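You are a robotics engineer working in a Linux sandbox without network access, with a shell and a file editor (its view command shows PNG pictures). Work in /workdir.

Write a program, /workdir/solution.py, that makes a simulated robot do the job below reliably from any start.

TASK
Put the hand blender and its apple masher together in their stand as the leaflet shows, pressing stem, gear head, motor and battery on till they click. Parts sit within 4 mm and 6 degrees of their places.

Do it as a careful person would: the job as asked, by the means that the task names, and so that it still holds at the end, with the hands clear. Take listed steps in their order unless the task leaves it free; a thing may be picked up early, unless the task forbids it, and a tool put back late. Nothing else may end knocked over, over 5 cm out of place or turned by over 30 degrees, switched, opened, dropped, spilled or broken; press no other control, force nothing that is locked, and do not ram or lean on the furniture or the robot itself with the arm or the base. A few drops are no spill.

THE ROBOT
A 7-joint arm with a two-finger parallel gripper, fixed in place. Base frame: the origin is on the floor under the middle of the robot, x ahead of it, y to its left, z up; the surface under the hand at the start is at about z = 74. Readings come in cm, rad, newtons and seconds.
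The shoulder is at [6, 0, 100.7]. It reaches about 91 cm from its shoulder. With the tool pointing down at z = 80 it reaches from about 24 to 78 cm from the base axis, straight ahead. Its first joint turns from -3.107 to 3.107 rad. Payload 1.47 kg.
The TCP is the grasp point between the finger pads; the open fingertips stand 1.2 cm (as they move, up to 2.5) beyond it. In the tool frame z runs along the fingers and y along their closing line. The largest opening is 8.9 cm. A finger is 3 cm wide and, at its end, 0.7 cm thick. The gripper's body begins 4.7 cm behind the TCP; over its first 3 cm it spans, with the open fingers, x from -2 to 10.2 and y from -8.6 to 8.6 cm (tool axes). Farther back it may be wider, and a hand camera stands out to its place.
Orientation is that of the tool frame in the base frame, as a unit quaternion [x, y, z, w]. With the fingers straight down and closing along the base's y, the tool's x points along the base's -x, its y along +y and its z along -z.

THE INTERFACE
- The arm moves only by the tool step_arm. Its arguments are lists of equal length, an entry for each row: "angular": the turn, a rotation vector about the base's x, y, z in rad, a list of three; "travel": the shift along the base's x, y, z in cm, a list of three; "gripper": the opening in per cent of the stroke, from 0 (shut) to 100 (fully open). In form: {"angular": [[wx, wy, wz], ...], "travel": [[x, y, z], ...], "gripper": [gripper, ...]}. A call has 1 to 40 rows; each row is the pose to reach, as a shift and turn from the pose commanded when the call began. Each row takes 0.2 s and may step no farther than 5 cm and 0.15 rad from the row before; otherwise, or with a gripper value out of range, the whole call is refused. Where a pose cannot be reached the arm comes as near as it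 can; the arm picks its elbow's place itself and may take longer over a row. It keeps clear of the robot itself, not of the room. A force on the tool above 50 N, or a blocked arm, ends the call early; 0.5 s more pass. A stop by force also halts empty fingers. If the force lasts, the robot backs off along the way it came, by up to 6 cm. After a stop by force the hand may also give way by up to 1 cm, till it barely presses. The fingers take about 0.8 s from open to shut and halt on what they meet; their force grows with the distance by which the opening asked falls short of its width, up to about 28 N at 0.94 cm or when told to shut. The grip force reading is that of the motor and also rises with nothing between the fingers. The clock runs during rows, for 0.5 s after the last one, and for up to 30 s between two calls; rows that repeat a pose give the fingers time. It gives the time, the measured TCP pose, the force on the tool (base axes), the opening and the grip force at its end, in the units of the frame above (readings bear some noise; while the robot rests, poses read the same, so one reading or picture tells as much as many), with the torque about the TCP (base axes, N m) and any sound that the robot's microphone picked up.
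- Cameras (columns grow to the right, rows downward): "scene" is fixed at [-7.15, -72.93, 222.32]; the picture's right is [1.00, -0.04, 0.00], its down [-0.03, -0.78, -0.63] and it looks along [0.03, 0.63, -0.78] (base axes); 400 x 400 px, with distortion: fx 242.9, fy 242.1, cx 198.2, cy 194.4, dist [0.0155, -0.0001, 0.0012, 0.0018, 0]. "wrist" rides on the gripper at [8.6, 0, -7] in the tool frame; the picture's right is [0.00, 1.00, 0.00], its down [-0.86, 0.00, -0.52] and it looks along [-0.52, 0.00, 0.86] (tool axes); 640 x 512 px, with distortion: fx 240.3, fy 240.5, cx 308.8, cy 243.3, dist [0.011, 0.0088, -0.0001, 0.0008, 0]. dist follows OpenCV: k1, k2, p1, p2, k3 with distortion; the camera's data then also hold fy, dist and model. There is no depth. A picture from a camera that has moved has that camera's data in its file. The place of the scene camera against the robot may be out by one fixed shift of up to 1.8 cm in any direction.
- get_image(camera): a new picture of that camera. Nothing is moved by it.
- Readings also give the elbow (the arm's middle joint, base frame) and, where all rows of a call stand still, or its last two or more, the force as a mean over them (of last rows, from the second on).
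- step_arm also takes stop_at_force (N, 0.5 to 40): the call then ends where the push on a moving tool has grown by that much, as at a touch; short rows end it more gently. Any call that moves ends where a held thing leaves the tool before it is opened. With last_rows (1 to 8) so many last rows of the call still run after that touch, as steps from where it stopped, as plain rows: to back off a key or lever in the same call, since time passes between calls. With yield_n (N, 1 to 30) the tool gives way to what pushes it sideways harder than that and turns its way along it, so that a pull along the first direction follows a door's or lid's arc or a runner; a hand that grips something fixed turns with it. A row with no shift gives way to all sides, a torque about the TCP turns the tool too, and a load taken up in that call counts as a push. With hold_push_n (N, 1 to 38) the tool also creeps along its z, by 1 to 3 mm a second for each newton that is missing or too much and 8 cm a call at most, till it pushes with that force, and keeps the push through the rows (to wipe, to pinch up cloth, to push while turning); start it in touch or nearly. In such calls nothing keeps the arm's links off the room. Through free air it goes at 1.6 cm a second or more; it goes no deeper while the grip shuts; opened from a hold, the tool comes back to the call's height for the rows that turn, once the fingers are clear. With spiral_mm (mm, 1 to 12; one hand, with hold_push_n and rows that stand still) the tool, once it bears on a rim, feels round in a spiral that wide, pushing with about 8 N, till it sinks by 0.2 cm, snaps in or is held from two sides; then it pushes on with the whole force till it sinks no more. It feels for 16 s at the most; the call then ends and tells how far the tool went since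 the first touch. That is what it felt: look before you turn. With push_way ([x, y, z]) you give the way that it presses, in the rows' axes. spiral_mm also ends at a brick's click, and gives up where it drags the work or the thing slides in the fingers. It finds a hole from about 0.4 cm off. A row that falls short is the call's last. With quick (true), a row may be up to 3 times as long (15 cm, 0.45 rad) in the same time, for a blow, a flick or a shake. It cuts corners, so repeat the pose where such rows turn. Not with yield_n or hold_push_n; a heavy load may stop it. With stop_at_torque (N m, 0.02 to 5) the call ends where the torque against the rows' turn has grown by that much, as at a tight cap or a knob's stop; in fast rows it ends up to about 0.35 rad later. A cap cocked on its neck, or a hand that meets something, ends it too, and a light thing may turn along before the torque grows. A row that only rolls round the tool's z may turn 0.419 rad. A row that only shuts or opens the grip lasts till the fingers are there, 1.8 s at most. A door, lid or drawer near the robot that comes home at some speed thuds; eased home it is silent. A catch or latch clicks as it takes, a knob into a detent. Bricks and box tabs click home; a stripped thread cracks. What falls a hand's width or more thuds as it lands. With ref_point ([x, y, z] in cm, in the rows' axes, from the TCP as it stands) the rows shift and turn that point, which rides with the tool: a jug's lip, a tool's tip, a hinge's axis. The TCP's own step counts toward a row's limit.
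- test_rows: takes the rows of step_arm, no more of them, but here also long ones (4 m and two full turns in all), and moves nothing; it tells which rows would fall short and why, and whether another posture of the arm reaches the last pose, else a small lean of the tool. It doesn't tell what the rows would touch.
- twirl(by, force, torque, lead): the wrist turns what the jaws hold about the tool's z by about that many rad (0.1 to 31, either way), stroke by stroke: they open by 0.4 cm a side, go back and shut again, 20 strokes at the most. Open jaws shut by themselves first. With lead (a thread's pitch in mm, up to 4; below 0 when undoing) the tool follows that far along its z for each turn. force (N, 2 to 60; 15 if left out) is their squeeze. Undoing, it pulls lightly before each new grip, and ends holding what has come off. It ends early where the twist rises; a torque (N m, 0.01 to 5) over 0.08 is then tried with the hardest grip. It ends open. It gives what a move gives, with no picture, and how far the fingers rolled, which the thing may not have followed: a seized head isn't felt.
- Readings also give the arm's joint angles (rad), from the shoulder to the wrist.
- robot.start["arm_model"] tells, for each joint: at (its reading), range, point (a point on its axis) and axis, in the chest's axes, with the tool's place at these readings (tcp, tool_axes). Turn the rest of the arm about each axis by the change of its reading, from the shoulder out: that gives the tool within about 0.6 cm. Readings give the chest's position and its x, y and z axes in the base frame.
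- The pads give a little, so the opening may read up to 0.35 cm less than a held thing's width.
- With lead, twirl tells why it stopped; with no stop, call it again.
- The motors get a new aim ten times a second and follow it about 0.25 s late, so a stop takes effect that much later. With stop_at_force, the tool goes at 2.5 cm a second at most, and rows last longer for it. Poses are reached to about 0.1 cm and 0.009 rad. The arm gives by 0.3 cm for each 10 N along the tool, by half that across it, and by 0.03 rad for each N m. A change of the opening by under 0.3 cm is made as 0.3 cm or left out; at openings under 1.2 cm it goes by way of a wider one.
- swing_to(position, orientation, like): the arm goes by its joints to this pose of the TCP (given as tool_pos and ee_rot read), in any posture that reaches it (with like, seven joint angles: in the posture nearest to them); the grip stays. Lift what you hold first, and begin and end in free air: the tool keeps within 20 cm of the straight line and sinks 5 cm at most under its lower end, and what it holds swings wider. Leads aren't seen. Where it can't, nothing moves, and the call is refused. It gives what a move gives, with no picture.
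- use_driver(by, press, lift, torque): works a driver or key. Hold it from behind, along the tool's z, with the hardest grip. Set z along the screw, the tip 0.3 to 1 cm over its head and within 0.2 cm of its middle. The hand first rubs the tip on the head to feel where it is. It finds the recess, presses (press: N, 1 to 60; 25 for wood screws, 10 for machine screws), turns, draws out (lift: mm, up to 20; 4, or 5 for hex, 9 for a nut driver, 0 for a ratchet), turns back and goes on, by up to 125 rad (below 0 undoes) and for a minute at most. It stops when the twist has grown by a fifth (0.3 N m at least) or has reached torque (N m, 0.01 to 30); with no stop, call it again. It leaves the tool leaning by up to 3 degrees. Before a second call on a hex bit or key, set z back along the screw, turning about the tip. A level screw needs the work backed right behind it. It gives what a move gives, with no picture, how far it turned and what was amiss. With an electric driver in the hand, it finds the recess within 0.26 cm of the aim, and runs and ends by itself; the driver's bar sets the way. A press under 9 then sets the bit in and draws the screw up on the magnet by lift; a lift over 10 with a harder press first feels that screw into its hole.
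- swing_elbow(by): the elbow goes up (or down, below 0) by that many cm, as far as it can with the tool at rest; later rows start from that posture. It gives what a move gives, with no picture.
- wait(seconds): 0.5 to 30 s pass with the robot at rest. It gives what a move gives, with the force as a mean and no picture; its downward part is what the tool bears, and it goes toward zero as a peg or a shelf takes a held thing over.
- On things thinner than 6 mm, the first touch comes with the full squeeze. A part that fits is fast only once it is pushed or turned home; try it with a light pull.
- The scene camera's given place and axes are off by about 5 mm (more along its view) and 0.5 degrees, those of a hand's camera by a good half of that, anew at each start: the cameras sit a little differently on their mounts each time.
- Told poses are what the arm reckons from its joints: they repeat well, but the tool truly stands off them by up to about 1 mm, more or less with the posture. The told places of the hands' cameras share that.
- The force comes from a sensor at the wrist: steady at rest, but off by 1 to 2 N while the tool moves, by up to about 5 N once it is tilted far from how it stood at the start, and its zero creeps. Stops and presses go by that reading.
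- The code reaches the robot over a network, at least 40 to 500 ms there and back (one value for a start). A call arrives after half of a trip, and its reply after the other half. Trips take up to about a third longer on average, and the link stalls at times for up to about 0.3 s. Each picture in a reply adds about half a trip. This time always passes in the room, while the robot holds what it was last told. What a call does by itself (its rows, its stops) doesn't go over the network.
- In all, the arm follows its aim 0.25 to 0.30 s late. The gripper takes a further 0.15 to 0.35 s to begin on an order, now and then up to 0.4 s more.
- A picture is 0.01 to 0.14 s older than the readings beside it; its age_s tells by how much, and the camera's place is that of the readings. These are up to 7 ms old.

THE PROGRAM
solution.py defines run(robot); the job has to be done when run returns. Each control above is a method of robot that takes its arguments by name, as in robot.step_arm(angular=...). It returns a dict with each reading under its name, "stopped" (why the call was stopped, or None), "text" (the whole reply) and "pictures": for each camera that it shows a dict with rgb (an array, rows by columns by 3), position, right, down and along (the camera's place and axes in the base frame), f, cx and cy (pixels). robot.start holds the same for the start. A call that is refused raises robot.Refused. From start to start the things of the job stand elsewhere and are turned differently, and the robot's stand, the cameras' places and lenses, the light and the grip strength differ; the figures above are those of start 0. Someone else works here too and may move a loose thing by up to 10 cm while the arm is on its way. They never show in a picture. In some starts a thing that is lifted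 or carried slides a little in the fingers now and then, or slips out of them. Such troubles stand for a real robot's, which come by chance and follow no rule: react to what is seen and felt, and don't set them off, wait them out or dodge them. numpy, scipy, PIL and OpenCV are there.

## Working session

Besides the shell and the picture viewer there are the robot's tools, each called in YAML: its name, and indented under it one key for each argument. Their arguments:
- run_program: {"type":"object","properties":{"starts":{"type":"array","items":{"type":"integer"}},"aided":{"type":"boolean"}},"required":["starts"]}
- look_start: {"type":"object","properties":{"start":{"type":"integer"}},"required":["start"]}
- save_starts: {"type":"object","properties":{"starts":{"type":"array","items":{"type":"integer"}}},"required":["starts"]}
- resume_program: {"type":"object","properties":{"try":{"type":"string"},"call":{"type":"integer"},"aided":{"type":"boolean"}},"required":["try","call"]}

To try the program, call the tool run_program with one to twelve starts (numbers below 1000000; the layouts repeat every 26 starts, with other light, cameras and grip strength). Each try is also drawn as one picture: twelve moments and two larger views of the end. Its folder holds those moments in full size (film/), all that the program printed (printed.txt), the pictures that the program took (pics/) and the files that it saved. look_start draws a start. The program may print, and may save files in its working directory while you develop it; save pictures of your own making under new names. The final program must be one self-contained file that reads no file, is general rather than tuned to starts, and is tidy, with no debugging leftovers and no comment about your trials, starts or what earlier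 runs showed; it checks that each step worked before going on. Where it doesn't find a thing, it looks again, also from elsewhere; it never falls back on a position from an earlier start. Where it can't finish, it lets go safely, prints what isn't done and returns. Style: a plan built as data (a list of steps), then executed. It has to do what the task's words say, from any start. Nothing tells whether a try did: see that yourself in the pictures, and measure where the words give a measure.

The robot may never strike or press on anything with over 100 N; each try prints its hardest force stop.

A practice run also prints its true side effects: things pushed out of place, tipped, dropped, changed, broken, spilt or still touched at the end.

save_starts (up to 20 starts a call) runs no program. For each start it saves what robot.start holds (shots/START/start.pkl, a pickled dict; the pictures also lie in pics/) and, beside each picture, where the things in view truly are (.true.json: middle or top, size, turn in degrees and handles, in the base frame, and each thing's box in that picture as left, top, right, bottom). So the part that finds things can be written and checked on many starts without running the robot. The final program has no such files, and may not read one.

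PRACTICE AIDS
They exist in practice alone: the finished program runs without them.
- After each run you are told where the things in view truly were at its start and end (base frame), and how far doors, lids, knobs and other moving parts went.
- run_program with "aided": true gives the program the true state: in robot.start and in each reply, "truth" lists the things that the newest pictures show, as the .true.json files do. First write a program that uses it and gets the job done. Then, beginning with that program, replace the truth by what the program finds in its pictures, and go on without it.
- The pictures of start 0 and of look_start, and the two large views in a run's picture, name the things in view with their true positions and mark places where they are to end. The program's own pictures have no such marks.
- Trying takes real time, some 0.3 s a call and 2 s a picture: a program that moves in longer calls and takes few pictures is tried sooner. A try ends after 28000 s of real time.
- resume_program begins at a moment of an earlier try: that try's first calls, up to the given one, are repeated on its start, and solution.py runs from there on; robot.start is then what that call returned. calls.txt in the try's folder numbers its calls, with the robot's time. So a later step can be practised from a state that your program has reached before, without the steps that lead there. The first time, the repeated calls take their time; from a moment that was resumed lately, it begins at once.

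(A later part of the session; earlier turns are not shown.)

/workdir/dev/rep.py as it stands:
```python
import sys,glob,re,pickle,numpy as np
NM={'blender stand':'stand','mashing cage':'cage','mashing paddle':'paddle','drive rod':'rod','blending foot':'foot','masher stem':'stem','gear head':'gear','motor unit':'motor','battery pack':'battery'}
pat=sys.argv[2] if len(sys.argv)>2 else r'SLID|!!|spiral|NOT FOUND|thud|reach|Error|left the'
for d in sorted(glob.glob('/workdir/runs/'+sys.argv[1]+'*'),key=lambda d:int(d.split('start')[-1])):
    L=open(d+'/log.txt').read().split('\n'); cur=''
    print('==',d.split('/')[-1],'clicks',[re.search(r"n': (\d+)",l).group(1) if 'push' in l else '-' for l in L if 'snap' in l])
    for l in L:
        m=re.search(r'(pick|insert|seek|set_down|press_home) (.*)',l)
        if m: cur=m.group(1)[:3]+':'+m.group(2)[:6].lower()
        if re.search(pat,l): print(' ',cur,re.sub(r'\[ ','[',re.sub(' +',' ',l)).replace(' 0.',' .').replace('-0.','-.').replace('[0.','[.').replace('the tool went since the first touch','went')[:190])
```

```bash
cd /workdir && cat src/d_arm.py src/c_search.py
```

```text
# ---------------------------------------------------------------- the arm
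# A pose of the tool is (x, y, z, heading, pitch). The camera's side faces the heading, the fingers lean
# that way by the pitch, and they always close along a level line.

class Trouble(Exception):
    """Something went otherwise than planned."""


SHOULDER = np.array([6.0, 0.0])
GIVE = np.array([0.015, 0.015, 0.03])  # cm for each newton
# Joint ranges that keep the arm off its stops, its full stretch and a straight wrist.
EASY_LOW = np.array([-2.5, -1.8, -3, 0.75, -2.3, 0.2, -2.9])
EASY_HIGH = np.array([2.5, 1.9, 3, 3.13, 2.3, 2.9, 2.9])


def attitude(poses):
    return about_z(poses[..., 3]) @ about_y(-poses[..., 4]) @ np.diag([1.0, -1.0, -1.0])


def raised(poses, by):
    return poses + np.multiply.outer(by, [0, 0, 1, 0, 0])


def distance(poses, pose):
    return np.linalg.norm((poses - pose) * [1, 1, 1, 9, 9], axis=-1)


def bearing(points):
    return azimuth(points[..., :2] - SHOULDER)


def drawn_in(pose, reach):
    """The pose, brought within that distance of the shoulder's axis."""
    out = pose[:2] - SHOULDER
    return np.r_[SHOULDER + out * min(1, reach / np.linalg.norm(out)), pose[2:]]


class Arm:
    def __init__(self, robot):
        self.robot, self.reading = robot, robot.start
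        self.model = {key: np.array(value, float) for key, value in robot.start["arm_model"].items()}
        self.chest = np.array(robot.start["chest position"])
        side = self.tool.rot[:, 0]
        unwound = bearing(self.tool.pos) - self.reading["joint angles"][6]
        self.angles = np.array([unwound + wrap(azimuth(side) - unwound), np.arcsin(side[2])])
        self.opening = STROKE
        self.held_width = None
        self.clicked = False

    @property
    def tool(self):
        return Thing("tool", np.array(self.reading["tool_pos"]), Rotation.from_quat(self.reading["ee_rot"]).as_matrix())

    @property
    def pose(self):
        return np.r_[self.reading["tool_pos"], self.angles]

    @property
    def gap(self):
        return float(np.clip(self.reading["finger_gap"], 0, STROKE))

    def postures(self, poses):
        """Joint angles for the poses with the elbow up, and whether they reach them."""
        model, wanted = self.model, attitude(poses)
        joints = np.tile([0, 0.3, 0, 1.7, 0, 1.2, 0], (len(poses), 1))
        joints[:, 0], joints[:, 6] = bearing(poses), bearing(poses) - poses[:, 3]
        for _ in range(16):
            rot, shift, points, axes = np.tile(np.eye(3), (len(poses), 1, 1)), self.chest, [], []
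            for point, axis, angle in zip(model["point"], unit(model["axis"]), (joints - model["at"]).T):
                points.append(rot @ point + shift)
                axes.append(rot @ axis)
                rot = rot @ turn(np.outer(angle, axis))
                shift = points[-1] - rot @ point
            tcp = rot @ model["tcp"] + shift
            miss = np.c_[(poses[:, :3] - tcp) / 30, turn_of(wanted @ model["tool_axes"] @ rot.transpose(0, 2, 1))]
            jacobian = np.dstack([np.cross(axes, tcp - np.array(points)) / 30, axes]).transpose(1, 0, 2)
            jacobian[:, 2] = 0
            normal = jacobian @ jacobian.transpose(0, 2, 1) + 1e-3 * np.eye(7)
            change = np.linalg.solve(normal, jacobian @ miss[..., None])[..., 0]
            joints += change / np.maximum(1, np.abs(change).max(1, keepdims=True) / 0.4)
        return joints, np.linalg.norm(miss, axis=1) < 0.005

    def strain(self, poses):
        """How awkward each pose is for the arm; infinite where it is out of easy reach."""
        joints, reached = self.postures(poses)
        margins = np.minimum(joints - EASY_LOW, EASY_HIGH - joints)
        return np.where(reached & (margins > 0).all(1), 3 * np.exp(-np.abs(margins) / 0.25).sum(1), np.inf)

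    def listen(self, reply):
        self.clicked |= "snap" in str(reply.get("heard"))

    def note(self, reading):
        self.reading = reading
        self.listen(reading)
        if self.held_width and ("left the tool" in str(reading["stopped"]) or self.gap < 0.3 * self.held_width):
            self.held_width = None
            raise Trouble("it slipped out of the fingers")

    def send(self, travel, angular, **guards):
        self.note(self.robot.step_arm(travel=travel.tolist(), angular=angular.tolist(),
                                      gripper=[100 * (self.opening / STROKE)] * len(travel), **guards))

    def stay(self, rows, **guards):
        self.send(np.zeros((rows, 3)), np.zeros((rows, 3)), **guards)

    def follow(self, waypoints, pace, **guards):
        """Moves through the waypoints at pace cm a row; tells whether it got to the end without a stop."""
        path = np.vstack([self.pose, waypoints])
        rows = np.vstack([line_between(a, b, pace)[1:] for a, b in zip(path, path[1:])])
        for poses in np.array_split(rows, -(-len(rows) // 40)):
            tool = self.tool
            try:
                self.send(poses[:, :3] - tool.pos, turn_of(attitude(poses) @ tool.rot.T), **guards)
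            finally:
                nearest = np.linalg.norm(attitude(poses) - self.tool.rot, axis=(1, 2)).argmin()
                short = self.reading["stopped"] or "out of reach" in self.reading["text"]
                self.angles = poses[nearest if short else -1, 3:]
            if short:
                return False
        return True

    def move(self, waypoints, pace=4.0):
        if not self.follow(waypoints, pace):
            raise Trouble(f"the arm did not get there ({self.reading['stopped'] or 'out of reach'})")

    def lower(self, shift, pace=0.4):
        """Shifts sideways, then goes down until it touches something; tells how far short of the end that was."""
        end = self.pose[2] + shift[2]
        travel = spread(shift * [1, 1, 0], shift, max(pace, abs(shift[2]) / 38))
        self.send(travel, 0 * travel, stop_at_force=4.0)
        return self.pose[2] - end

    def press(self, force, spiral):
        """Presses straight down; with a spiral, in mm, it feels round for the hole first."""
        self.stay(10, push_way=[0, 0, -1], hold_push_n=force, **({"spiral_mm": spiral} if spiral else {}))

    def ease(self):
        """Takes the load off whatever the tool presses on."""
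        force = np.array(self.reading["force"])
        if np.linalg.norm(force) > 5:
            self.follow([self.pose + np.r_[0.85 * GIVE * force, 0, 0]], pace=0.5)

    def set_fingers(self, opening):
        self.opening, self.held_width = min(opening, STROKE), None
        self.stay(2)

    def is_twisted(self):
        """Whether the arm has strayed far from its easy posture."""
        joints, reached = self.postures(self.pose[None])
        return reached[0] and np.abs(joints[0] - self.reading["joint angles"]).max() > 1.0

    def swing(self, pose):
        """Goes through free air to a pose, in the easy posture."""
        with suppress(self.robot.Refused):
            self.note(self.robot.swing_to(position=pose[:3].tolist(), like=self.postures(pose[None])[0][0].tolist(),
                                          orientation=Rotation.from_matrix(attitude(pose)).as_quat().tolist()))
            self.angles = pose[3:]


def line_between(start, end, pace):
    """Poses from start to end that lie one row apart."""
    change = end - start
    rows = max(np.linalg.norm(change[:3]) / pace, np.linalg.norm(change[3:]) / 0.12, 1)
    return np.linspace(start, end, int(np.ceil(rows - 1e-6)) + 1)


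# ---------------------------------------------------------------- room to move

MAP_LOW, MAP_HIGH, CELL = np.array([10.0, -70.0]), np.array([125.0, 90.0]), 0.25
MAP = grid(MAP_LOW, MAP_HIGH, CELL)
MARGINS, MARGIN_COSTS = (0.25, 0.75, 1.5, 3.0), (np.inf, 3.0, 1.5, 0.7)
CLUTTER_HEIGHT = 2.5
HAND = [Box((-2, -5, -7.7), (2, 5, -4.7)), Box((-4, -7, -17), (4, 7, -7.7)),
        Box((2, -6, -15), (10.2, 6, -4.7)), Box((-7, -7, -31), (7, 7, -17))]


@lru_cache(None)
def hand_cloud(*gaps):
    """Points on the hand and wrist, with the fingers at each of the gaps, in the tool's axes."""
    return np.vstack([box.surface(1.2)[0] for box in HAND]
                     + [box.surface(0.75)[0] for gap in gaps for box in finger_boxes(gap)])


def cells(points):
    ij = np.clip((points[..., :2] - MAP_LOW) / CELL + 0.5, 0, np.array(MAP.shape[:2]) - 1).astype(int)
    return ij[..., 0], ij[..., 1]


def widened(layer, margin):
    size = 2 * round(margin / CELL) + 1
    return cv2.dilate(np.float32(layer), cv2.getStructuringElement(cv2.MORPH_ELLIPSE, (size, size)))


class Terrain:
    """The heights of what stands on the table, widened by each of MARGINS."""

    def __init__(self, things, clutter):
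        heights = np.full(MAP.shape[:2], TABLE)
        for thing in things:
            cloud = thing.cloud()
            np.maximum.at(heights, cells(cloud), cloud[:, 2])
            if thing.kind == "leaflet":
                heights[MAP[..., 0] > cloud[:, 0].max()] = TABLE + 60  # the wall behind it
        cluttered = np.maximum(heights, TABLE + CLUTTER_HEIGHT * clutter)
        self.layers = np.dstack([widened(heights, MARGINS[0])] + [widened(cluttered, m) for m in MARGINS[1:]])

    def headroom(self, poses, cloud):
        """How far a cloud that rides with the tool is above the terrain, for each pose and margin."""
        points = poses[:, None, :3] + cloud @ attitude(poses).transpose(0, 2, 1)
        return (points[..., 2:] - self.layers[cells(points)]).min(1)

    def tightness(self, poses, cloud):
        """How cramped each pose is; infinite where the cloud would touch something."""
        return np.where(self.headroom(poses, cloud) < 0.15, MARGIN_COSTS, 0).sum(1)

    def height(self, points):
        return self.layers[(*cells(points), 0)]

    def could_bear(self, thing):
        """Whether the thing could rest at its pose, neither buried nor in mid-air."""
        above = thing.cloud()[:, 2] - self.height(thing.cloud())
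        return np.mean(above < -0.5) < 0.4 and above.min() < 1

    def above(self, poses, cloud, clearance=2.0):
        """The poses, raised where needed to clear everything by a wide margin."""
        return raised(poses, np.maximum(clearance - self.headroom(poses, cloud)[:, -1], 0))

    def route(self, stops, cloud, pace, floor):
        """Waypoints straight up, then across by way of the stops, no higher than needed, then straight down."""
        line = np.vstack([stops[0], *(line_between(a, b, pace)[1:] for a, b in zip(stops, stops[1:]))])
        line[:, 2] = floor
        needed = maximum_filter1d(self.above(line, cloud)[:, 2], 3)
        needed[[0, -1]] = np.maximum(needed[[0, -1]], [stops[0][2], stops[-1][2]])
        line[:, 2] = np.minimum(np.maximum.accumulate(needed), np.maximum.accumulate(needed[::-1])[::-1])
        return np.vstack([line[0], line, line[-1], stops[-1]])

    def free_spots(self, near, count=5):
        """Roomy places on the bare table within easy reach, the nearer ones first."""
        room = distance_transform_edt(self.layers[..., 1] <= TABLE) * CELL
        reach = np.linalg.norm(MAP[..., :2] - SHOULDER, axis=2)
        merit = (np.minimum(room, 9) - 0.1 * np.linalg.norm((MAP - near)[..., :2], axis=2)
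                 - 0.4 * np.maximum(np.abs(reach - 46) - 8, 0) - 100 * (room < 4))
        spots = []
        for _ in range(count):
            spots.append(MAP.reshape(-1, 3)[merit.argmax()])
            merit[np.linalg.norm(MAP - spots[-1], axis=2) < 6] = -np.inf
        return spots


# ---------------------------------------------------------------- search

def middle_of(kind):
    cloud = surface_of(kind)[0]
    return np.r_[cloud[:, :2].mean(0), (cloud[:, 2].min() + cloud[:, 2].max()) / 2]


def thin(items, count):
    return items[np.linspace(0, len(items) - 1, count).astype(int)]


@lru_cache(None)
def template(kind, way):
    """What a shape shows from one way: points within it and their colours, points around it, and edges."""
    thing, way = Thing(kind, np.zeros(3)), unit(np.array(way, float))
    eye = middle_of(kind) + 35 * way
    points, colours = (thin(a, 1201) for a in surface_of(kind))
    seen = (colours != "any") & ~thing.hides(points, eye)
    if seen.any():
        points, colours = points[seen], colours[seen]
    cells = np.round((points - np.outer(points @ way, way)) / 0.5)
    chosen = thin(np.unique(cells, axis=0, return_index=True)[1], 24)
    edges, tangents = thing.edges(eye)
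    aside = 0.8 * unit(np.cross(tangents, way))
    around = np.vstack([edges + aside, edges - aside])
    around = around[~thing.hides(2 * around - eye, eye)]
    ahead = edges + 0.05 * tangents
    return points[chosen], colour_codes(colours[chosen]), thin(around, 16), thin(edges, 48), thin(ahead, 48)


def resemblance(kind, pos, rot, views, shape=True):
    """How much the views look as if such a thing stood at each of the poses; without shape, by colour alone."""
    total, weight = np.zeros(len(pos)), np.full(len(pos), 0.1 * len(views))
    for view in views:
        ways = np.round(3 * unit(np.einsum("ni,nij->nj", view.eye - pos, rot) - middle_of(kind))).astype(int)
        _, first, which = np.unique(ways @ [1, 8, 64], return_index=True, return_inverse=True)
        inner, codes, around, edges, ahead = map(np.array, zip(*(template(kind, tuple(w)) for w in ways[first])))
        axes, origin = rot.transpose(0, 2, 1) @ view.axes, ((pos - view.eye) @ view.axes)[:, None]

        def pixels(points):
            return view.lens(points[which] @ axes + origin)

        def mean(maps, where, layer):
            row, column = view.index(where)
            seen = view.clear[row, column]
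            return (maps[row, column, layer] * seen).sum(1, float) / (seen.sum(1) + 1), seen.mean(1)

        score, seen = mean(view.likeness, pixels(inner), codes[which])
        if shape:
            where = pixels(edges)
            direction = np.round(azimuth(pixels(ahead) - where) / np.pi * DIRECTIONS).astype(int) % DIRECTIONS
            score *= mean(view.edginess, where, direction)[0] * (0.3 + 0.7 * mean(view.likeness, pixels(around), 0)[0])
        total += score * seen ** 2
        weight += seen ** 2
    return total / weight


def quality(thing, views, others=()):
    """How sure the views make it that the thing is at its pose, from 0 to 1."""
    points, colours = (thin(a, 601) for a in surface_of(thing.kind))
    points, codes = thing.world(points[colours != "any"]), colour_codes(colours[colours != "any"])
    likeness = [[0]]
    for view in views:
        seen = view.sees(points, [thing, *others])
        likeness.append(view.likeness[(*view.index(view.project(points[seen])), codes[seen])])
    return agreement(thing, views, others) * np.sqrt(np.concatenate(likeness).mean())


def colour_codes(colours):
    return np.array([list(COLOURS).index(colour) if colour in COLOURS else 0 for colour in colours])


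def grid(low, high, step):
    x, y = np.meshgrid(spread(low[0], high[0], step), spread(low[1], high[1], step), indexing="ij")
    return np.stack([x, y, np.full_like(x, TABLE)], -1)


def resting_poses(kind, patch, tilts=(0,), ground=None):
    """A lattice of the poses in which the thing may rest over a patch: on the table, or else on the ground given."""
    cloud, middle = surface_of(kind)[0], middle_of(kind)
    spots = grid(*patch, np.clip(np.ptp(cloud[:, 1]) / 5, 0.6, 3)).reshape(-1, 3)
    if ground:
        spots[:, 2] = ground(spots)
    pos, rots = [], []
    for tilt in tilts:
        for yaw in YAWS.get(kind, [0]) if tilt in (0, 180) else range(0, 360, 15):
            rot = about_z(yaw * DEG) @ about_y(-tilt * DEG)
            pos.append(spots - np.r_[(rot @ middle)[:2], (cloud @ rot[2]).min() if tilt else 0])
            rots.append(np.tile(rot, (len(spots), 1, 1)))
    return np.vstack(pos), np.vstack(rots)


def tumbled_poses(kind, centre):
    """A lattice of poses, turned every way, that have the thing's middle close to centre."""
    angles = np.array([(yaw, tilt, spin - yaw) for tilt in range(0, 181, 15) for spin in YAWS.get(kind, [0])[::2]
                       for yaw in np.linspace(0, 360, int(1 + 23 * np.sin(tilt * DEG)), endpoint=False)]) * DEG
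    rots = Rotation.from_euler("ZYZ", angles).as_matrix()
    centres = centre + np.array(list(product(spread(-1.5, 1.5, 0.75), repeat=3)))
    return (centres[:, None] - rots @ middle_of(kind)).reshape(-1, 3), np.tile(rots, (len(centres), 1, 1))


YAWS = {"stand": range(0, 360, 15), "holder": range(0, 180, 15), "paddle": range(0, 120, 15),
        "leaflet": range(-20, 21, 10)}


def best_first(matches):
    return sorted(matches, key=itemgetter(0), reverse=True)


def best_of(matches):
    return best_first(matches)[0]


def search(kind, pos, rot, views, others=(), doubt=ON_TABLE, count=4):
    """The best distinct matches that grow out of the given poses, as (quality, thing)."""
    middle, size = middle_of(kind), np.ptp(surface_of(kind)[0], axis=0).max()
    colouring = [resemblance(kind, pos[i:i + 9000], rot[i:i + 9000], views, False) for i in range(0, len(pos), 9000)]
    likely = np.argsort(-np.concatenate(colouring))[:5000]
    pos, rot = pos[likely], rot[likely]

    def distinct(scores, number):
        marks = pos + rot @ (middle + size / 4 * (np.array([1, 0, 0]) if kind == "stand" else UP))
        chosen, left = [], np.argsort(-scores)
        while len(left) and len(chosen) < number:
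            chosen.append(left[0])
            left = left[np.linalg.norm(marks[left] - marks[left[0]], axis=1) > size / 5]
        return pos[chosen], rot[chosen]

    pos, rot = distinct(resemblance(kind, pos, rot, views), 4 * count)
    random, seeds, tries = np.random.default_rng(0), np.arange(len(pos)), 30
    for radius in np.geomspace(max(0.5, size / 20), 0.12, 6):
        change = random.normal(size=(len(pos), tries, 6)) * np.minimum(doubt, radius * np.repeat([1, 2 / size], 3))
        change[:, 0] = 0
        change = change.reshape(-1, 6)
        centres = np.repeat(pos + rot @ middle, tries, 0) + change[:, :3]
        rot = turn(change[:, 3:]) @ np.repeat(rot, tries, 0)
        pos = centres - rot @ middle
        scores = resemblance(kind, pos, rot, views)
        best = seeds * tries + scores.reshape(-1, tries).argmax(1)
        pos, rot, scores = pos[best], rot[best], scores[best]
    found = []
    for pose in zip(*distinct(scores, count)):
        thing = Thing(kind, *pose)
        fit([thing], views, others, doubt)
        found.append((quality(thing, views, others), thing))
    return found


def table_hue(views, low, high):
    """Greenness and warmth of the table: it fills the greener half of what the views show of a patch."""
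    tones = []
    for view in views:
        where = view.index(view.project(grid(low, high, 1)))
        tones.append(view.tones[where][view.clear[where]])
    tones = np.vstack(tones)
    return np.median(tones[tones[:, 1] > np.percentile(tones[:, 1], 80) - 0.03, 1:], 0)
```

```bash
cd /workdir && cat src/b_vision.py; cat dev/wrap.py dev/drop.py dev/r.sh dev/ed.py
```

```text
# ---------------------------------------------------------------- pictures

# Ranges of lightness, greenness and warmth, as log ratios to those of the bare table.
COLOURS = {
    "table": ((-1.2, 0.7), (-0.025, 0.03), (-0.06, 0.12)),
    "black": ((-9, -0.5), (-0.18, -0.02), (-0.16, 0.1)),
    "cream": ((-0.7, 0.9), (-0.12, -0.05), (0.0, 0.16)),
    "steel": ((-0.5, 2), (-0.15, -0.06), (-0.16, 0.02)),
    "green": ((-9, 0.6), (0.1, 0.8), (-0.02, 0.42)),
    "wood": ((-1.1, 0.6), (-0.1, 0.03), (0.33, 0.8)),
    "slate": ((-1.2, 0.1), (-0.15, -0.06), (-0.28, -0.1)),
    "paper": ((-0.2, 0.9), (-0.15, -0.07), (-0.08, 0.08)),
}
COLOUR_BLUR = (0.15, 0.02, 0.04)
DIRECTIONS = 8


class Mount:
    """What the pictures have shown of the wrist camera itself."""

    def __init__(self):
        self.error = np.zeros(6)  # its shift and turn from its told place, in its own axes
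        self.table_hue = None  # greenness and warmth of the bare table


class View:
    """One picture of the wrist camera."""

    def __init__(self, picture, gap, mount):
        self.mount = mount
        self.told_eye = np.array(picture["position"], float)
        self.told_axes = Rotation.from_matrix(np.c_[picture["right"], picture["down"], picture["along"]]).as_matrix()
        self.focal = np.array([picture["f"], picture.get("fy", picture["f"])])
        self.centre = np.array([picture["cx"], picture["cy"]]) - 0.5
        self.dist = picture.get("dist", np.zeros(5))
        self.rgb = cv2.GaussianBlur(np.asarray(picture["rgb"], np.float32), (0, 0), 0.7)
        self.clear = self.past_hand(gap)
        self.exposure = float(self.rgb[self.clear].mean()) / 100

    @property
    def eye(self):
        return self.told_eye + self.told_axes @ self.mount.error[:3]

    @property
    def axes(self):
        return self.told_axes @ turn(self.mount.error[3:])

    def lens(self, c):
        """The pixels of points that are given in the camera's axes."""
        k1, k2, p1, p2, k3 = self.dist
        depth = np.maximum(c[..., 2], 0.3)
        x, y = np.clip(c[..., 0] / depth, -2.5, 2.5), np.clip(c[..., 1] / depth, -2.5, 2.5)
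        r = x * x + y * y
        gain = 1 + r * (k1 + r * (k2 + r * k3)) + 2 * (p1 * y + p2 * x)
        return np.stack([x * gain + p2 * r, y * gain + p1 * r], -1) * self.focal + self.centre

    def project(self, points):
        return self.lens((points - self.eye) @ self.axes)

    def relative_to(self, frame):
        """The same picture, with the camera's place given in the axes of frame."""
        view = copy(self)
        view.told_eye, view.told_axes = frame.local(self.told_eye), frame.rot.T @ self.told_axes
        return view

    def without(self, thing):
        """The same picture, with the thing masked out."""
        view, mask = copy(self), self.clear.astype(np.uint8)
        for point in thing.cloud():
            radius = 0.5 * self.focal[0] / np.linalg.norm(point - self.told_eye)
            cv2.circle(mask, self.project(point).astype(int).tolist(), int(radius), 0, -1)
        view.clear = mask > 0
        return view

    def sees(self, points, things):
        """Which of the points are in the picture and hidden by none of the things."""
        seen, eye = self.clear[self.index(self.project(points))], self.eye
        for thing in things:
            if seen.any():
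                seen[seen] = ~thing.hides(points[seen], eye)
        return seen

    def past_hand(self, gap):
        """A mask of the pixels that the robot's own hand leaves free."""
        mask = np.zeros(self.rgb.shape[:2], np.uint8)
        mask[1:int(0.81 * len(mask)), 1:-1] = 1
        axes = CAMERA_AXES @ turn(self.mount.error[3:])
        eye = CAMERA + CAMERA_AXES @ self.mount.error[:3]
        for box in finger_boxes(gap):
            outline = self.lens((np.vstack(box.lines) - eye) @ axes)
            cv2.fillConvexPoly(mask, cv2.convexHull(outline.astype(np.int32)), 0)
        return cv2.erode(mask, np.ones((9, 9), np.uint8)) > 0

    def index(self, pixels):
        """Rows and columns of pixels; those outside the picture land on its masked border."""
        ij = np.clip(pixels + 0.5, 0, np.array(self.clear.shape[::-1]) - 1).astype(int)
        return ij[..., 1], ij[..., 0]

    @cached_property
    def tones(self):
        r, g, b = np.log(cv2.GaussianBlur(self.rgb, (0, 0), 0.8) + 8).transpose(2, 0, 1)
        return np.dstack([(r + g + b) / 3, g - (r + b) / 2, r - b])

    @cached_property
    def likeness(self):
        """For each pixel and each of COLOURS, how well they agree, from 0 to 1."""
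        tones = self.tones - np.float32([0, *self.mount.table_hue])
        table = self.clear & (np.abs(tones[..., 1:]) < 0.03).all(2)
        tones[..., 0] -= np.median(tones[table if table.sum() > 2000 else self.clear, 0])
        maps = []
        for ranges in COLOURS.values():
            low, high = np.float32(ranges).T
            maps.append(np.exp(-(((tones - np.clip(tones, low, high)) / np.float32(COLOUR_BLUR)) ** 2).sum(2)))
        return np.dstack(maps).astype(np.float16)

    @cached_property
    def edginess(self):
        """For each pixel and each direction, whether an edge runs that way nearby, from 0 to 1."""
        gx, gy = (cv2.Sobel(self.rgb, -1, *order) / (4 * self.exposure) for order in ((1, 0), (0, 1)))
        tensor = ((gx + 1j * gy) ** 2).sum(2)
        strength, angle = np.clip((np.sqrt(np.abs(tensor)) - 4) / 10, 0, 1), np.angle(-tensor)
        maps = [strength * np.maximum(np.cos(angle - 2 * np.pi * k / DIRECTIONS), 0) ** 2 for k in range(DIRECTIONS)]
        maps = [cv2.GaussianBlur(cv2.dilate(np.float32(m), np.ones((3, 3))), (0, 0), 1.5) for m in maps]
        return np.dstack(maps).astype(np.float16)

    def sample(self, pixels):
        return cv2.remap(self.rgb, pixels.astype(np.float32), None, cv2.INTER_CUBIC, borderMode=cv2.BORDER_REPLICATE)

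    def nearest_edges(self, pixels, normals, reach):
        """Offset and strength of the likeliest edge within reach along each normal."""
        steps = np.arange(-reach - 1, reach + 1.01, 0.5)
        line = pixels[:, None] + steps[:, None] * normals[:, None]
        along = normals[:, None, ::-1] * [1, -1]
        profile = np.mean([self.sample(line + k * along) for k in (-1.5, 0, 1.5)], 0)
        slope = np.linalg.norm(profile[:, 2:] - profile[:, :-2], axis=2) / self.exposure
        before, here, after, steps = slope[:, :-2], slope[:, 1:-1], slope[:, 2:], steps[2:-2]
        merit = (here > before) * (here >= after) * here * np.exp(-(steps / reach) ** 2)
        best = np.arange(len(pixels)), merit.argmax(1)
        bend = np.minimum((before - 2 * here + after)[best], -1e-6)
        offset = steps[best[1]] + np.clip((before - after)[best] / bend, -1, 1) / 4
        return offset, np.where(merit[best] > 0, here[best], 0)

    def match(self, thing, others, reach):
        """The thing's edge points in sight: places, pixel gradients, offsets to real edges and trust in those."""
        points, tangents = thing.edges(self.eye)
        seen = self.sees(points, [other for other in others if other is not thing])
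        points, tangents = points[seen], tangents[seen]
        if len(points) < 8:
            return None
        pixels = self.project(points)
        jacobian = (self.project(points[:, None] + 0.01 * np.eye(3)) - pixels[:, None]) / 0.01
        normals = unit(np.einsum("nk,nkj->nj", tangents, jacobian)[:, ::-1] * [1, -1])
        offset, strength = self.nearest_edges(pixels, normals, reach)
        return points, np.einsum("nkj,nj->nk", jacobian, normals), offset, np.clip((strength - 3) / 8, 0, 1)


CAMERA = np.array([8.6, 0.0, -7.0])
CAMERA_AXES = np.array([[0, 1, 0], [-0.856, 0, -0.517], [-0.517, 0, 0.856]]).T

ON_TABLE = (1, 1, 0.01, 1e-4, 1e-4, 0.2)
ANYHOW = (1, 1, 1, 0.3, 0.3, 0.3)
MOUNT_DOUBT = (0.3, 0.3, 0.3, 0.006, 0.006, 0.006)
ARM_DOUBT = (0.02, 0.02, 0.02, 4e-4, 4e-4, 4e-4)


def fit(things, views, others=(), doubt=ON_TABLE, reaches=(6, 4, 3, 3, 2, 2), calibrate=False, pivot=None):
    """Moves the things (and with calibrate the camera's mount) till their edges lie on those in the views.

    doubt is how far each may shift along and turn about the base's axes; it turns about pivot, or else its origin.
    """
    mount = views[0].mount
    prior = 1 / np.r_[np.tile(doubt, len(things)), np.tile(ARM_DOUBT, len(views)),
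                      MOUNT_DOUBT if calibrate else np.full(6, 1e-7)] ** 2
    blocks = np.arange(len(prior)).reshape(-1, 6)
    moved = np.zeros(len(prior))
    for reach in reaches:
        terms = []
        for (i, thing), (j, view) in product(enumerate(things), enumerate(views, len(things))):
            found = view.match(thing, [*things, *others], reach)
            if found:
                points, gradient, offset, trust = found
                camera = -np.c_[gradient @ view.axes, np.cross(points - view.eye, gradient) @ view.axes]
                lever = points - (thing.pos if pivot is None else pivot)
                rows = np.c_[gradient, np.cross(lever, gradient), camera, camera]
                terms.append((blocks[[i, j, -1]].ravel(), rows, offset - camera @ moved[blocks[j]], trust))
        step = np.zeros(len(prior))
        for scale in (reach, reach / 1.5, reach / 2, reach / 2):
            normal, pull = np.diag(prior), -prior * moved
            for index, rows, offset, trust in terms:
                weight = 0.4 * trust / (1 + ((offset - rows @ step[index]) / scale) ** 2) ** 2
                normal[np.ix_(index, index)] += rows.T * weight @ rows
                pull[index] += rows.T * weight @ offset
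            step = np.linalg.solve(normal, pull)
        moved += step
        mount.error = mount.error + step[-6:]
        for thing, change in zip(things, step[blocks]):
            if pivot is not None:
                thing.pos = pivot + turn(change[3:]) @ (thing.pos - pivot)
            thing.pos, thing.rot = thing.pos + change[:3], turn(change[3:]) @ thing.rot


def edge_hits(thing, views, others=()):
    """For each of the thing's edge points in sight, how well the views bear it out, from 0 to 1."""
    found = [match for match in (view.match(thing, others, 3) for view in views) if match]
    return np.concatenate([[]] + [trust * np.exp(-(offset / 1.5) ** 4) for _, _, offset, trust in found])


def agreement(thing, views, others=()):
    hits = edge_hits(thing, views, others)
    return hits.sum() / (10 + len(hits))
# ---- dev logging wrapper (never part of the final file)
import time as _time, traceback as _tb, pickle as _pk
np.set_printoptions(precision=2, suppress=True, linewidth=200)
_NM={'blender stand':'stand','mashing cage':'cage','mashing paddle':'paddle','drive rod':'rod','blending foot':'foot','masher stem':'stem','gear head':'gear head','motor unit':'motor','battery pack':'battery','rod holder':'holder'}
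class _D: truth=[]; n=0; clock=0; f=None; job=None; tr={}; depth=0; hook=None
def _log(*a):
    _D.f.write(f'{_D.n:3d} {_D.clock:6.1f} '+' '*_D.depth+' '.join(str(x) for x in a)+'\n'); _D.f.flush()
class _Robot:
    def __init__(s,r): s._r=r; s.start=r.start; s.Refused=r.Refused
    def __getattr__(s,k):
        def call(**kw):
            o=(_D.hook and _D.hook(s._r,k,kw)) or getattr(s._r,k)(**kw); _D.n+=1; _D.clock=o.get('clock',_D.clock)
            if k=='get_image':
                _D.truth=o.get('truth',[]); j=_D.job
                _D.tr[_D.n]=dict(truth=_D.truth,gap=j.arm.gap,tool=(j.arm.tool.pos,j.arm.tool.rot),mount=(j.mount.error,j.mount.table_hue),held=j.held and (j.in_hand.kind,j.in_hand.pos,j.in_hand.rot),things={n:(t.kind,t.pos,t.rot) for n,t in j.scene.things.items()})
            g={a:b for a,b in kw.items() if a in('stop_at_force','hold_push_n','spiral_mm')}
            ex={a:b for a,b in o.items() if a in('heard','the tool went since the first touch') or 'reach' in a}
            if g or ex or o.get('stopped') or k=='swing_to': _log('.',k[:5],g,o.get('tool_pos'),'F',o.get('force'),'gap',o.get('finger_gap'),(o.get('stopped') or '')[11:60],ex or '')
            o.pop('truth',None)
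            return o
        return call
def _err(t):
    c=[x for x in _D.truth if _NM.get(x['name'])==t.kind]
    if not c: return ''
    def base(x):
        if x['tilt']>12: return np.array(x['centre'])-t.rot@middle_of(t.kind)
        return np.r_[np.array(x['centre'][:2])-(t.kind=='paddle')*.79*np.array([np.cos(x['yaw']*DEG),np.sin(x['yaw']*DEG)])-(t.rot@middle_of(t.kind))[:2]*(t.kind not in('stand','paddle')),x['foot_top_z'][0]]
    x=min(c,key=lambda x:np.linalg.norm(base(x)-t.pos))
    return f"err {t.pos-base(x)} tilt {t.tilt/DEG:.1f}/{x['tilt']}"+(f" yaw {azimuth(t.rot[:,0])/DEG:.0f}/{x['yaw']}" if t.kind in('motor','paddle','stand') else '')
def _wrap(cls,name,after=None,before=None):
    f=getattr(cls,name)
    def g(*a,**k):
        if before: _log(name,before(*a,**k))
        t=_time.process_time(); _D.depth+=1
        try: o=f(*a,**k)
        except Trouble as e:
            if before: _log('!!',e)
            raise
        finally: _D.depth-=1
        if after:
            m=after(o,*a,**k)
            if m: _log(name,m,f'[{_time.process_time()-t:.1f}s]' if _time.process_time()-t>.5 else '')
        return o
    setattr(cls,name,g)
_rev=Scene.review
def _review(s,*a,**k):
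    _D.quiet=True
    try: _rev(s,*a,**k)
    finally: _D.quiet=False
Scene.review=_review; _D.quiet=False
_wrap(Scene,'refit',lambda o,s,n,t,v: None if _D.quiet and o[0]>LIKELY else f'{n} v{len(v)} q {o[0]:.2f} {o[1].pos} d {o[1].pos-t.pos} {_err(o[1])}')
_wrap(Scene,'find',lambda o,s,n,v,*a,**k: f'{n} v{len(v)} '+(f'q {quality(s.things[n],v,s.others(n)):.2f} {s.things[n].pos} ax {s.things[n].rot[:,2]} {_err(s.things[n])}' if o else 'NOT FOUND'))
def _ch(o,j,view):
    V=[view.relative_to(j.arm.tool)]; t=replace(j.in_hand)
    for reach in (3, 3, 3, 2, 2, 2): fit([t],V,doubt=(0.02, 0.02, 0.04, 2e-3, 0.004, 0.02), reaches=[reach], pivot=np.zeros(3))
    ang=lambda t: np.arctan2(t.rot[0,2],-t.rot[2,2])/DEG
    return f"{'SLID' if o else ''} q {quality(j.in_hand,V):.2f} {j.in_hand.pos} {ang(j.in_hand):.1f} | fit q {quality(t,V):.2f} d {t.pos-j.in_hand.pos} {ang(t):.1f} | {_err(j.arm.tool.absolute(j.in_hand))}"
_wrap(Job,'check_hold',_ch)
_wrap(Job,'choose_grasp',lambda o,j,st: f'{o.pose/[1,1,1,DEG,DEG]} h {o.grip.height} o {o.opening:.1f} seat {o.for_seat} q {np.array(j.arm.reading["joint angles"])}')
_wrap(Job,'line_up',lambda o,j,st: f'{j.arm.pose/[1,1,1,DEG,DEG]} rel {o:.1f} q {np.array(j.arm.reading["joint angles"])}')
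_wrap(Job,'look_for_button',lambda o,j: f'{o} {_err(j.scene.things["motor"])}')
_wrap(Job,'survey',lambda o,j: f'{j.mount.error*[1,1,1,100,100,100]}')
_wrap(Arm,'set_fingers',lambda o,a,g: f'{g:.1f} -> {a.gap} F {a.reading["force"]}' if g==0 else None)
for _n in('pick','insert'): _wrap(Job,_n,before=lambda j,st: st.part.upper())
_wrap(Job,'seek',before=lambda j,n,g=0: n); _wrap(Job,'set_down',before=lambda j: j.held)
_init=Job.__init__
def _i(s,r): _init(s,r); _D.job=s
Job.__init__=_i
_run=run
def run(robot):
    _D.f=open('log.txt','w')
    try: _run(_Robot(robot))
    except Exception: _log(_tb.format_exc()); print(_tb.format_exc()[-600:])
    _pk.dump(_D.tr,open('tr.pkl','wb')); _log('END cpu',_time.process_time()); print('calls',_D.n,'t',_D.clock)
# ---- dev only: lets parts go at a random moment of their first carry, to practise recovery
_rng=np.random.default_rng(); _left={}; _P=dict(cage=1,paddle=.7,stem=1,rod=1,foot=.3,motor=0,battery=0)
def _hook(r,k,kw):
    j=_D.job
    if k!='step_arm' or not j.held or not j.arm.held_width or 'hold_push_n' in kw: return
    if j.held not in _left: _left[j.held]=_rng.integers(2,22) if _rng.random()<_P.get(j.in_hand.kind,.7) else 10**6
    n=len(kw['travel']); at=_left[j.held]
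    if at>=n: _left[j.held]-=n; return
    _left[j.held]=10**6; m=min(n,at+3); g=min(100,(j.arm.gap+1.2)/8.9*100)
    r.step_arm(travel=kw['travel'][:m],angular=kw['angular'][:m],gripper=[0]*at+[g]*(m-at)); _D.n+=1
    z=[[0,0,0]]*2; o=r.step_arm(travel=z,angular=z,gripper=[g,g]); o['stopped']='row 1 of 1: FORCED the held thing left the tool'
    return o
_D.hook=_hook
python3 /workdir/dev/rep.py $1 'find.* v[369] |choose.*False|SLID|spiral|!! [^i]|!! it [^s]|NOT F|Error' | awk '!/^  .? ?[0-9]/' | sed 's/ q \[.*\] \[/ [/; s/yaw [-0-9]*\/[-0-9.]*//; s/| fit q[^|]*//' | cut -c1-150 | awk '{k=$1 $4 $5; c[k]++; if(c[k]<=4 || /==/) print; if(/==/) delete c}'
import glob
def sub(a,b,n=1):
    hits=[f for f in sorted(glob.glob('/workdir/src/*.py'))+['/workdir/dev/wrap.py'] if a in open(f).read()]
    tot=sum(open(f).read().count(a) for f in hits)
    if tot!=n: print('!! matched',tot,repr(a[:70])); return
    for f in hits:
        s=open(f).read(); open(f,'w').write(s.replace(a,b))
def redef(head,new):
    """replace the def/class starting with head (incl. indentation) up to the next line of same or lower indent"""
    for f in sorted(glob.glob('/workdir/src/*.py')):
        L=open(f).read().split('\n')
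        for i,l in enumerate(L):
            if l.startswith(head):
                ind=len(head)-len(head.lstrip()); j=i+1
                while j<len(L) and (not L[j].strip() or len(L[j])-len(L[j].lstrip())>ind): j+=1
                while not L[j-1].strip(): j-=1
                if not new.strip():
                    while j<len(L)-1 and not L[j].strip(): j+=1
                L[i:j]=new.strip('\n').split('\n') if new.strip() else []
                open(f,'w').write('\n'.join(L)); return
    print('!! no',head)
```

```bash
cd /workdir && cat src/a_shapes.py; cat dev/data.py dev/show.py; ls runs | tail -20
```

```text
"""Assembles the hand blender and its apple masher in their stand, as the leaflet shows.

Things are found by matching their shapes to pictures of the wrist camera. PLAN lists the
leaflet's steps; each is a pick, a guarded insertion and a check by touch, sound and sight.
Lengths are in cm, angles in rad, forces in N.
"""
from contextlib import suppress
from copy import copy
from dataclasses import dataclass, field, replace
from functools import cached_property, lru_cache, partial
from itertools import product, repeat
from operator import itemgetter

import cv2
import numpy as np
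from scipy.ndimage import distance_transform_edt, maximum_filter1d
from scipy.spatial.transform import Rotation

TABLE = 74.0
UP = np.array([0.0, 0.0, 1.0])
DEG = np.pi / 180


def turn(vector):
    return Rotation.from_rotvec(vector).as_matrix()


def turn_of(matrix):
    return Rotation.from_matrix(matrix).as_rotvec()


def about_z(angle):
    return turn(np.multiply.outer(angle, UP))


def about_y(angle):
    return turn(np.multiply.outer(angle, [0.0, 1.0, 0.0]))


def unit(v):
    return v / np.maximum(np.linalg.norm(v, axis=-1, keepdims=True), 1e-9)


def wrap(angle, period=2 * np.pi):
    return (angle + period / 2) % period - period / 2


def azimuth(v):
    return np.arctan2(v[..., 1], v[..., 0])


def spread(a, b, step):
    """Evenly spaced values from a to b, no farther apart than step."""
    return np.linspace(a, b, int(np.ceil(np.linalg.norm(np.subtract(b, a)) / step - 1e-9)) + 1)


def circle(count):
    a = np.linspace(0, 2 * np.pi, count, endpoint=False)
    return np.c_[np.cos(a), np.sin(a), 0 * a]


# ---------------------------------------------------------------- shapes

class Lathe:
    """A solid of revolution.

    outline: (radius, height, colour up to the next point), from the bottom up.
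    rings: (radius, height) of the circles that show as edges.
    bore: (radius, floor height) of a hollow that is open at the top.
    """

    def __init__(self, outline, rings, bore=None, x=0.0):
        self.outline, self.rings, self.bore = outline, rings, bore
        self.at = np.array([x, 0.0, 0.0])
        self.r = np.array([p[0] for p in outline], float)
        self.z = np.array([p[1] for p in outline]) + 1e-6 * np.arange(len(outline))

    def edges(self, eye):
        """Points and tangents of the rings and of the contour that is seen from eye."""
        eye = eye - self.at
        points, tangents = [], []
        arcs = [(r, z, circle(int(20 + 9 * r))) for r, z in self.rings]
        for k, (r, z, _) in enumerate(self.outline[1:-1]):
            if (r, z) not in self.rings:
                ring = circle(int(20 + 9 * r))
                below, above = (np.diff(self.z)[i] * (ring @ eye - r) > np.diff(self.r)[i] * (eye[2] - z)
                                for i in (k, k + 1))
                arcs.append((r, z, ring[below != above]))
        for r, z, arc in arcs:
            points.append(r * arc + z * UP)
            tangents.append(arc[:, [1, 0, 2]] * [-1, 1, 0])
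        for r0, z0, r1, z1 in zip(self.r, self.z, self.r[1:], self.z[1:]):
            cosine = (r0 + (r1 - r0) / (z1 - z0) * (eye[2] - z0)) / (np.hypot(*eye[:2]) + 1e-9)
            if abs(cosine) < 0.97 and z1 - z0 > 0.15:
                for a in azimuth(eye) + np.array([-1, 1]) * np.arccos(cosine):
                    out = np.array([np.cos(a), np.sin(a), 0])
                    line = spread(r0 * out + z0 * UP, r1 * out + z1 * UP, 0.35)
                    points.append((line[1:] + line[:-1]) / 2)
                    tangents.append(unit(np.diff(line, axis=0)))
        return np.vstack(points) + self.at, np.vstack(tangents)

    def surface(self):
        """Points all over the surface, and their colours."""
        points, colours = [], []
        last = self.outline[-1]
        lid = [(*self.bore, last[2]), (0, self.bore[1])] if self.bore else [(0, last[1])]
        for a, b in zip(self.outline + lid, self.outline[1:] + lid):
            line = spread(a[:2], b[:2], 0.5)
            for r, z in (line[1:] + line[:-1]) / 2:
                ring = circle(int(4 + 12 * r))
                points.append(r * ring + z * UP + self.at)
                colours += [a[2]] * len(ring)
        return np.vstack(points), np.array(colours)

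    def hides(self, points, eye):
        p = points - self.at
        ray = unit(eye - points) + 1e-7
        flat = (ray[:, :2] ** 2).sum(1)
        nearest, half = -(p * ray)[:, :2].sum(1) / flat, self.r.max() / np.sqrt(flat)
        ends = (self.z[[0, -1], None] - p[:, 2]) / ray[:, 2]
        first = np.maximum(np.maximum(nearest - half, ends.min(0)), 0.1)
        last = np.minimum(nearest + half, ends.max(0))
        hidden = last > first
        t = first[hidden, None] + (last - first)[hidden, None] * np.linspace(0, 1, 30) ** 1.5
        q = p[hidden, None] + t[..., None] * ray[hidden, None]
        hidden[hidden] = (np.hypot(q[..., 0], q[..., 1]) < np.interp(q[..., 2], self.z, self.r) - 0.02).any(1)
        if self.bore:
            r, floor = self.bore
            mouth = p + ray * ends[1][:, None]
            hidden &= ~((np.hypot(p[:, 0], p[:, 1]) < self.r[-1] - 0.02) & (p[:, 2] > floor - 0.02)
                        & (np.hypot(mouth[:, 0], mouth[:, 1]) < r + 0.02) & (ray[:, 2] > 0))
        return hidden


class Box:
    """A box between two corners, turned by rot about its thing's origin."""

    def __init__(self, low, high, colour="any", rot=np.eye(3)):
        self.low, self.high = np.minimum(low, high), np.maximum(low, high)
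        self.colour, self.rot = colour, rot
        self.corners = np.array(list(product(*zip(self.low, self.high)))) @ rot.T
        self.lines = [spread(self.corners[i], self.corners[i | bit], 0.7)
                      for bit in (1, 2, 4) for i in range(8) if not i & bit]

    def edges(self, eye):
        lines = [line for line in self.lines if len(line) > 2]
        return (np.vstack([(line[1:] + line[:-1]) / 2 for line in lines]),
                np.vstack([unit(np.diff(line, axis=0)) for line in lines]))

    def surface(self, step=0.5):
        grid = np.stack(np.meshgrid(*map(spread, self.low, self.high, [step] * 3)), -1).reshape(-1, 3)
        grid = grid[((grid == self.low) | (grid == self.high)).any(1)]
        return grid @ self.rot.T, np.array([self.colour] * len(grid))

    def contains(self, points):
        p = points @ self.rot
        return ((p > self.low) & (p < self.high)).all(-1)

    def hides(self, points, eye):
        p, ray = points @ self.rot, (eye - points) @ self.rot + 1e-9
        a, b = (self.low + 0.02 - p) / ray, (self.high - 0.02 - p) / ray
        return np.maximum(np.minimum(a, b).max(1), 0) < np.minimum(np.maximum(a, b).min(1), 1)


BIG_RING, SMALL_RING, PLATE = -5.2, 5.8, 1.4
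SHAPES = {
    "stand": [
        Box((-10.9, -5.4, 0), (10.9, 5.4, PLATE), "slate"),
        Lathe([(4.65, PLATE, "slate"), (4.65, 2.6, "slate")], [(4.65, 2.6), (4.15, 2.55)], (4.15, PLATE), BIG_RING),
        Lathe([(3.65, PLATE, "slate"), (3.65, 3.8, "slate")], [(3.65, 3.8), (3.15, 3.75)], (3.15, PLATE), SMALL_RING)],
    "holder": [Box((-5, -2.5, 0), (5, 2.5, 3.2), "wood")],
    "leaflet": [Box((0, -21, -0.3), (32.4, 21, 0), "paper", about_y(-55 * DEG))],
    "cage": [Lathe([(4, 0, "cream"), (4, 3.6, "cream")], [(4, 0), (4, 3.6), (3.78, 3.6), (0.28, 2)], (3.78, 0.4))],
    "paddle": [Lathe([(0.9, 0, "green"), (0.9, 3.4, "green")], [(0.9, 3.4), (0.5, 3.4)])]
    + [Box((0.8, -0.14, 0), (3.35, 0.14, 1.35), "green", about_z(k * 120 * DEG)) for k in range(3)],
    "stem": [Lathe([(3.65, 0, "cream"), (3.7, 0.6, "cream"), (4, 0.6, "cream"), (4, 0.95, "cream"),
                    (1.66, 2.33, "cream"), (1.3, 3.3, "cream"), (1.9, 8.85, "cream"), (1.9, 9.8, "cream"),
                    (1.4, 9.8, "cream"), (1.4, 11.3, "cream")],
                   [(4, 0.95), (1.9, 9.8), (1.4, 11.3), (0.42, 11.3)])],
    "rod": [Lathe([(0.1, 0, "any"), (0.33, 0.2, "any"), (0.33, 7.27, "black"), (0.68, 7.27, "black"),
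                   (0.68, 8.5, "black")], [(0.33, 0.2), (0.68, 7.27), (0.68, 8.5)])],
    "gear head": [Lathe([(2.17, 0, "green"), (2.17, 4.5, "green"), (2.03, 4.68, "green"), (0.65, 4.68, "black"),
                         (0.65, 5.2, "black")], [(2.17, 0), (2.03, 4.68), (0.65, 5.2)])],
    "foot": [Lathe([(2.9, 0, "any"), (3, 0.2, "any"), (3, 1.2, "any"), (2.7, 2.4, "steel"), (1.9, 3.3, "steel"),
                    (1.05, 4.2, "any"), (1.18, 6.85, "any"), (2.09, 11.45, "any"), (2.09, 12.65, "steel"),
                    (1.4, 12.65, "steel"), (1.4, 14.1, "steel")],
                   [(3, 0.2), (2.09, 12.65), (1.4, 14.1), (0.42, 14.1)])],
    "motor": [Lathe([(2.38, 0, "black"), (2.4, 0.97, "any"), (2.41, 6.62, "black"), (2.41, 10, "any"),
                     (2.38, 10.4, "steel"), (2.23, 10.62, "steel"), (1.56, 10.62, "black"), (1.56, 12, "black")],
                    [(2.38, 0), (2.4, 0.97), (2.41, 6.62), (2.41, 10), (1.56, 10.62), (1.56, 12)])],
    "battery": [Lathe([(2.38, 0, "black"), (2.4, 2, "any"), (2.4, 2.45, "black"), (2.4, 4.1, "black"),
                       (2.22, 4.45, "black"), (1.7, 4.7, "black")],
                      [(2.38, 0), (2.4, 2), (2.4, 2.45), (2.22, 4.45)])],
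}


@lru_cache(None)
def surface_of(kind):
    return tuple(map(np.concatenate, zip(*(solid.surface() for solid in SHAPES[kind]))))


@dataclass(eq=False)
class Thing:
    """A shape at a pose; pos is the middle of its underside."""
    kind: str
    pos: np.ndarray
    rot: np.ndarray = field(default_factory=lambda: np.eye(3))

    def world(self, points):
        return np.asarray(points) @ self.rot.T + self.pos

    def local(self, points):
        return (points - self.pos) @ self.rot

    def relative(self, thing):
        """The other thing, with its pose given in this one's axes."""
        return Thing(thing.kind, self.local(thing.pos), self.rot.T @ thing.rot)

    def absolute(self, thing):
        """The reverse of relative."""
        return Thing(thing.kind, self.world(thing.pos), self.rot @ thing.rot)

    @property
    def tilt(self):
        return np.arccos(np.clip(self.rot[2, 2], -1, 1))

    def cloud(self):
        return self.world(surface_of(self.kind)[0])

    def hides(self, points, eye):
        points, eye = self.local(points), self.local(eye)
        return np.any([solid.hides(points, eye) for solid in SHAPES[self.kind]], 0)

    def edges(self, eye):
        """Points and tangents of the edges that the thing turns toward eye."""
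        points, tangents = map(np.vstack, zip(*(solid.edges(self.local(eye)) for solid in SHAPES[self.kind])))
        points = self.world(points)
        seen = ~self.hides(points, eye)
        return points[seen], tangents[seen] @ self.rot.T


STROKE = 8.9


def fingertip(gap):
    """How far the fingertips stand beyond the TCP; their linkage swings them forward as they shut."""
    return np.sqrt(5.5 ** 2 - (3.55 - (STROKE - gap) / 2) ** 2) - 3.0


@lru_cache(None)
def finger_boxes(gap):
    tip, y = fingertip(gap), gap / 2
    sections = [(1.5, 0.9, tip - 1.5, tip), (1.5, 1.5, tip - 4, tip - 1.5), (1.9, 4.1, -7.7, tip - 4)]
    return [Box((-half, side * y, back), (half, side * (y + thick), front))
            for side in (-1, 1) for half, thick, back, front in sections]
import sys,glob,json,time,pickle
exec(''.join(open(f).read() for f in sorted(glob.glob('/workdir/src/*.py'))))
from PIL import Image
np.set_printoptions(precision=3,suppress=True,linewidth=180)
NM={'blender stand':'stand','mashing cage':'cage','mashing paddle':'paddle','drive rod':'rod','blending foot':'foot','masher stem':'stem','gear head':'gear head','motor unit':'motor','battery pack':'battery','rod holder':'holder','leaflet':'leaflet'}
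def load(f,mount,gap=8.88):
    j=json.load(open(f[:-4]+'.json')); j['rgb']=np.array(Image.open(f).convert('RGB')); v=View(j,gap,mount); v.f=f; v.raw=j['rgb']; return v
def tr_things(T):
    out=[]
    for t in T:
        if t['name'] not in NM: continue
        k=NM[t['name']]; R=about_z(t['yaw']*DEG); p=np.array([*t['centre'][:2],t['foot_top_z'][0]])
        if k=='paddle': p=p-R@[.79,0,0]
        if k=='leaflet': R=about_z((t['yaw']+90)*DEG); p=p-R@[9.65,0,-.2]
        if any(o.kind==k and np.linalg.norm(o.pos-p)<1 for o in out): continue
        out.append(Thing(k,p,R))
    return out
def dataset(d):
    m=Mount(); V=[load(f,m) for f in sorted(glob.glob(d+'/pics/*wrist.png'))[1:]]
    return V,tr_things(json.load(open(d+'/truth.json')))
def draw(v,things,k=1,gain=1.3,mask=True):
    im=np.clip(v.raw*gain,0,255).astype('uint8')
    if mask: im[~v.clear,2]=120
    im=cv2.resize(im,None,fx=k,fy=k,interpolation=cv2.INTER_CUBIC)
    for t in things:
        for p in (v.project(t.edges(v.eye)[0])+.5)*k:
            if 0<=p[0]<im.shape[1] and 0<=p[1]<im.shape[0]: im[int(p[1]),int(p[0])]=(255,0,0)
    return im
def shot(d,n):
    """view, tool, held, things, truth of picture n of run d"""
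    A=pickle.load(open(d+'/tr.pkl','rb')); r=A[n]; m=Mount(); m.error,m.table_hue=r['mount']
    v=load(sorted(glob.glob(d+'/pics/*wrist.png'),key=lambda f:int(f.split('/')[-1].split('_')[0]))[1+sorted(A).index(n)],m,r['gap'])
    return v,Thing('tool',*r['tool']),r['held'] and Thing(*r['held']),{k:Thing(*t) for k,t in r['things'].items()},r['truth']
def crop(v,things,k=3,size=(130,170),centre=None,gain=1.6):
    c=(v.project(centre if centre is not None else centre_of(things[0]))).astype(int)
    im=np.pad(draw(v,things,k,gain),((200*k,200*k),(200*k,200*k),(0,0))); c=c+200
    return im[(c[1]-size[1]//2)*k:(c[1]+size[1]//2)*k,(c[0]-size[0]//2)*k:(c[0]+size[0]//2)*k]
exec(open('/workdir/dev/data.py').read())
# show.py run:name[:n] ... : the pictures of the last (or given) seek, with the found pose
ims=[]
for a in sys.argv[1:]:
    d,name,*n=a.split(':'); d='runs/'+d; A=pickle.load(open(d+'/tr.pkl','rb')); K=sorted(A)
    n=int(n[0]) if n else [int(l.split()[0]) for l in open(d+'/log.txt') if 'find '+name+' v3' in l][-1]
    S=[shot(d,k) for k in K[K.index(n)-2:K.index(n)+1]]; V=[s[0] for s in S]
    sc=Scene(); sc.things=S[-1][3]; sc.things.pop(name,None)
    ok=sc.find(name,V,patch_around(S[-1][1].pos,20),True); t=sc.things[name]; print(ok,t.pos,t.rot[:,2],quality(t,V,sc.others(name)))
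    ims.append(np.hstack([crop(v,[t],2,(170,200),gain=1.3) for v in V]))
Image.fromarray(np.vstack(ims)).save('/tmp/a.png')
014_start13
014_start3
014_start4
014_start5
014_start8
014_start9
015_start0
015_start12
015_start14
015_start15
015_start3
015_start4
016_start16
016_start17
016_start18
016_start19
017_start20
017_start21
017_start22
017_start23
```

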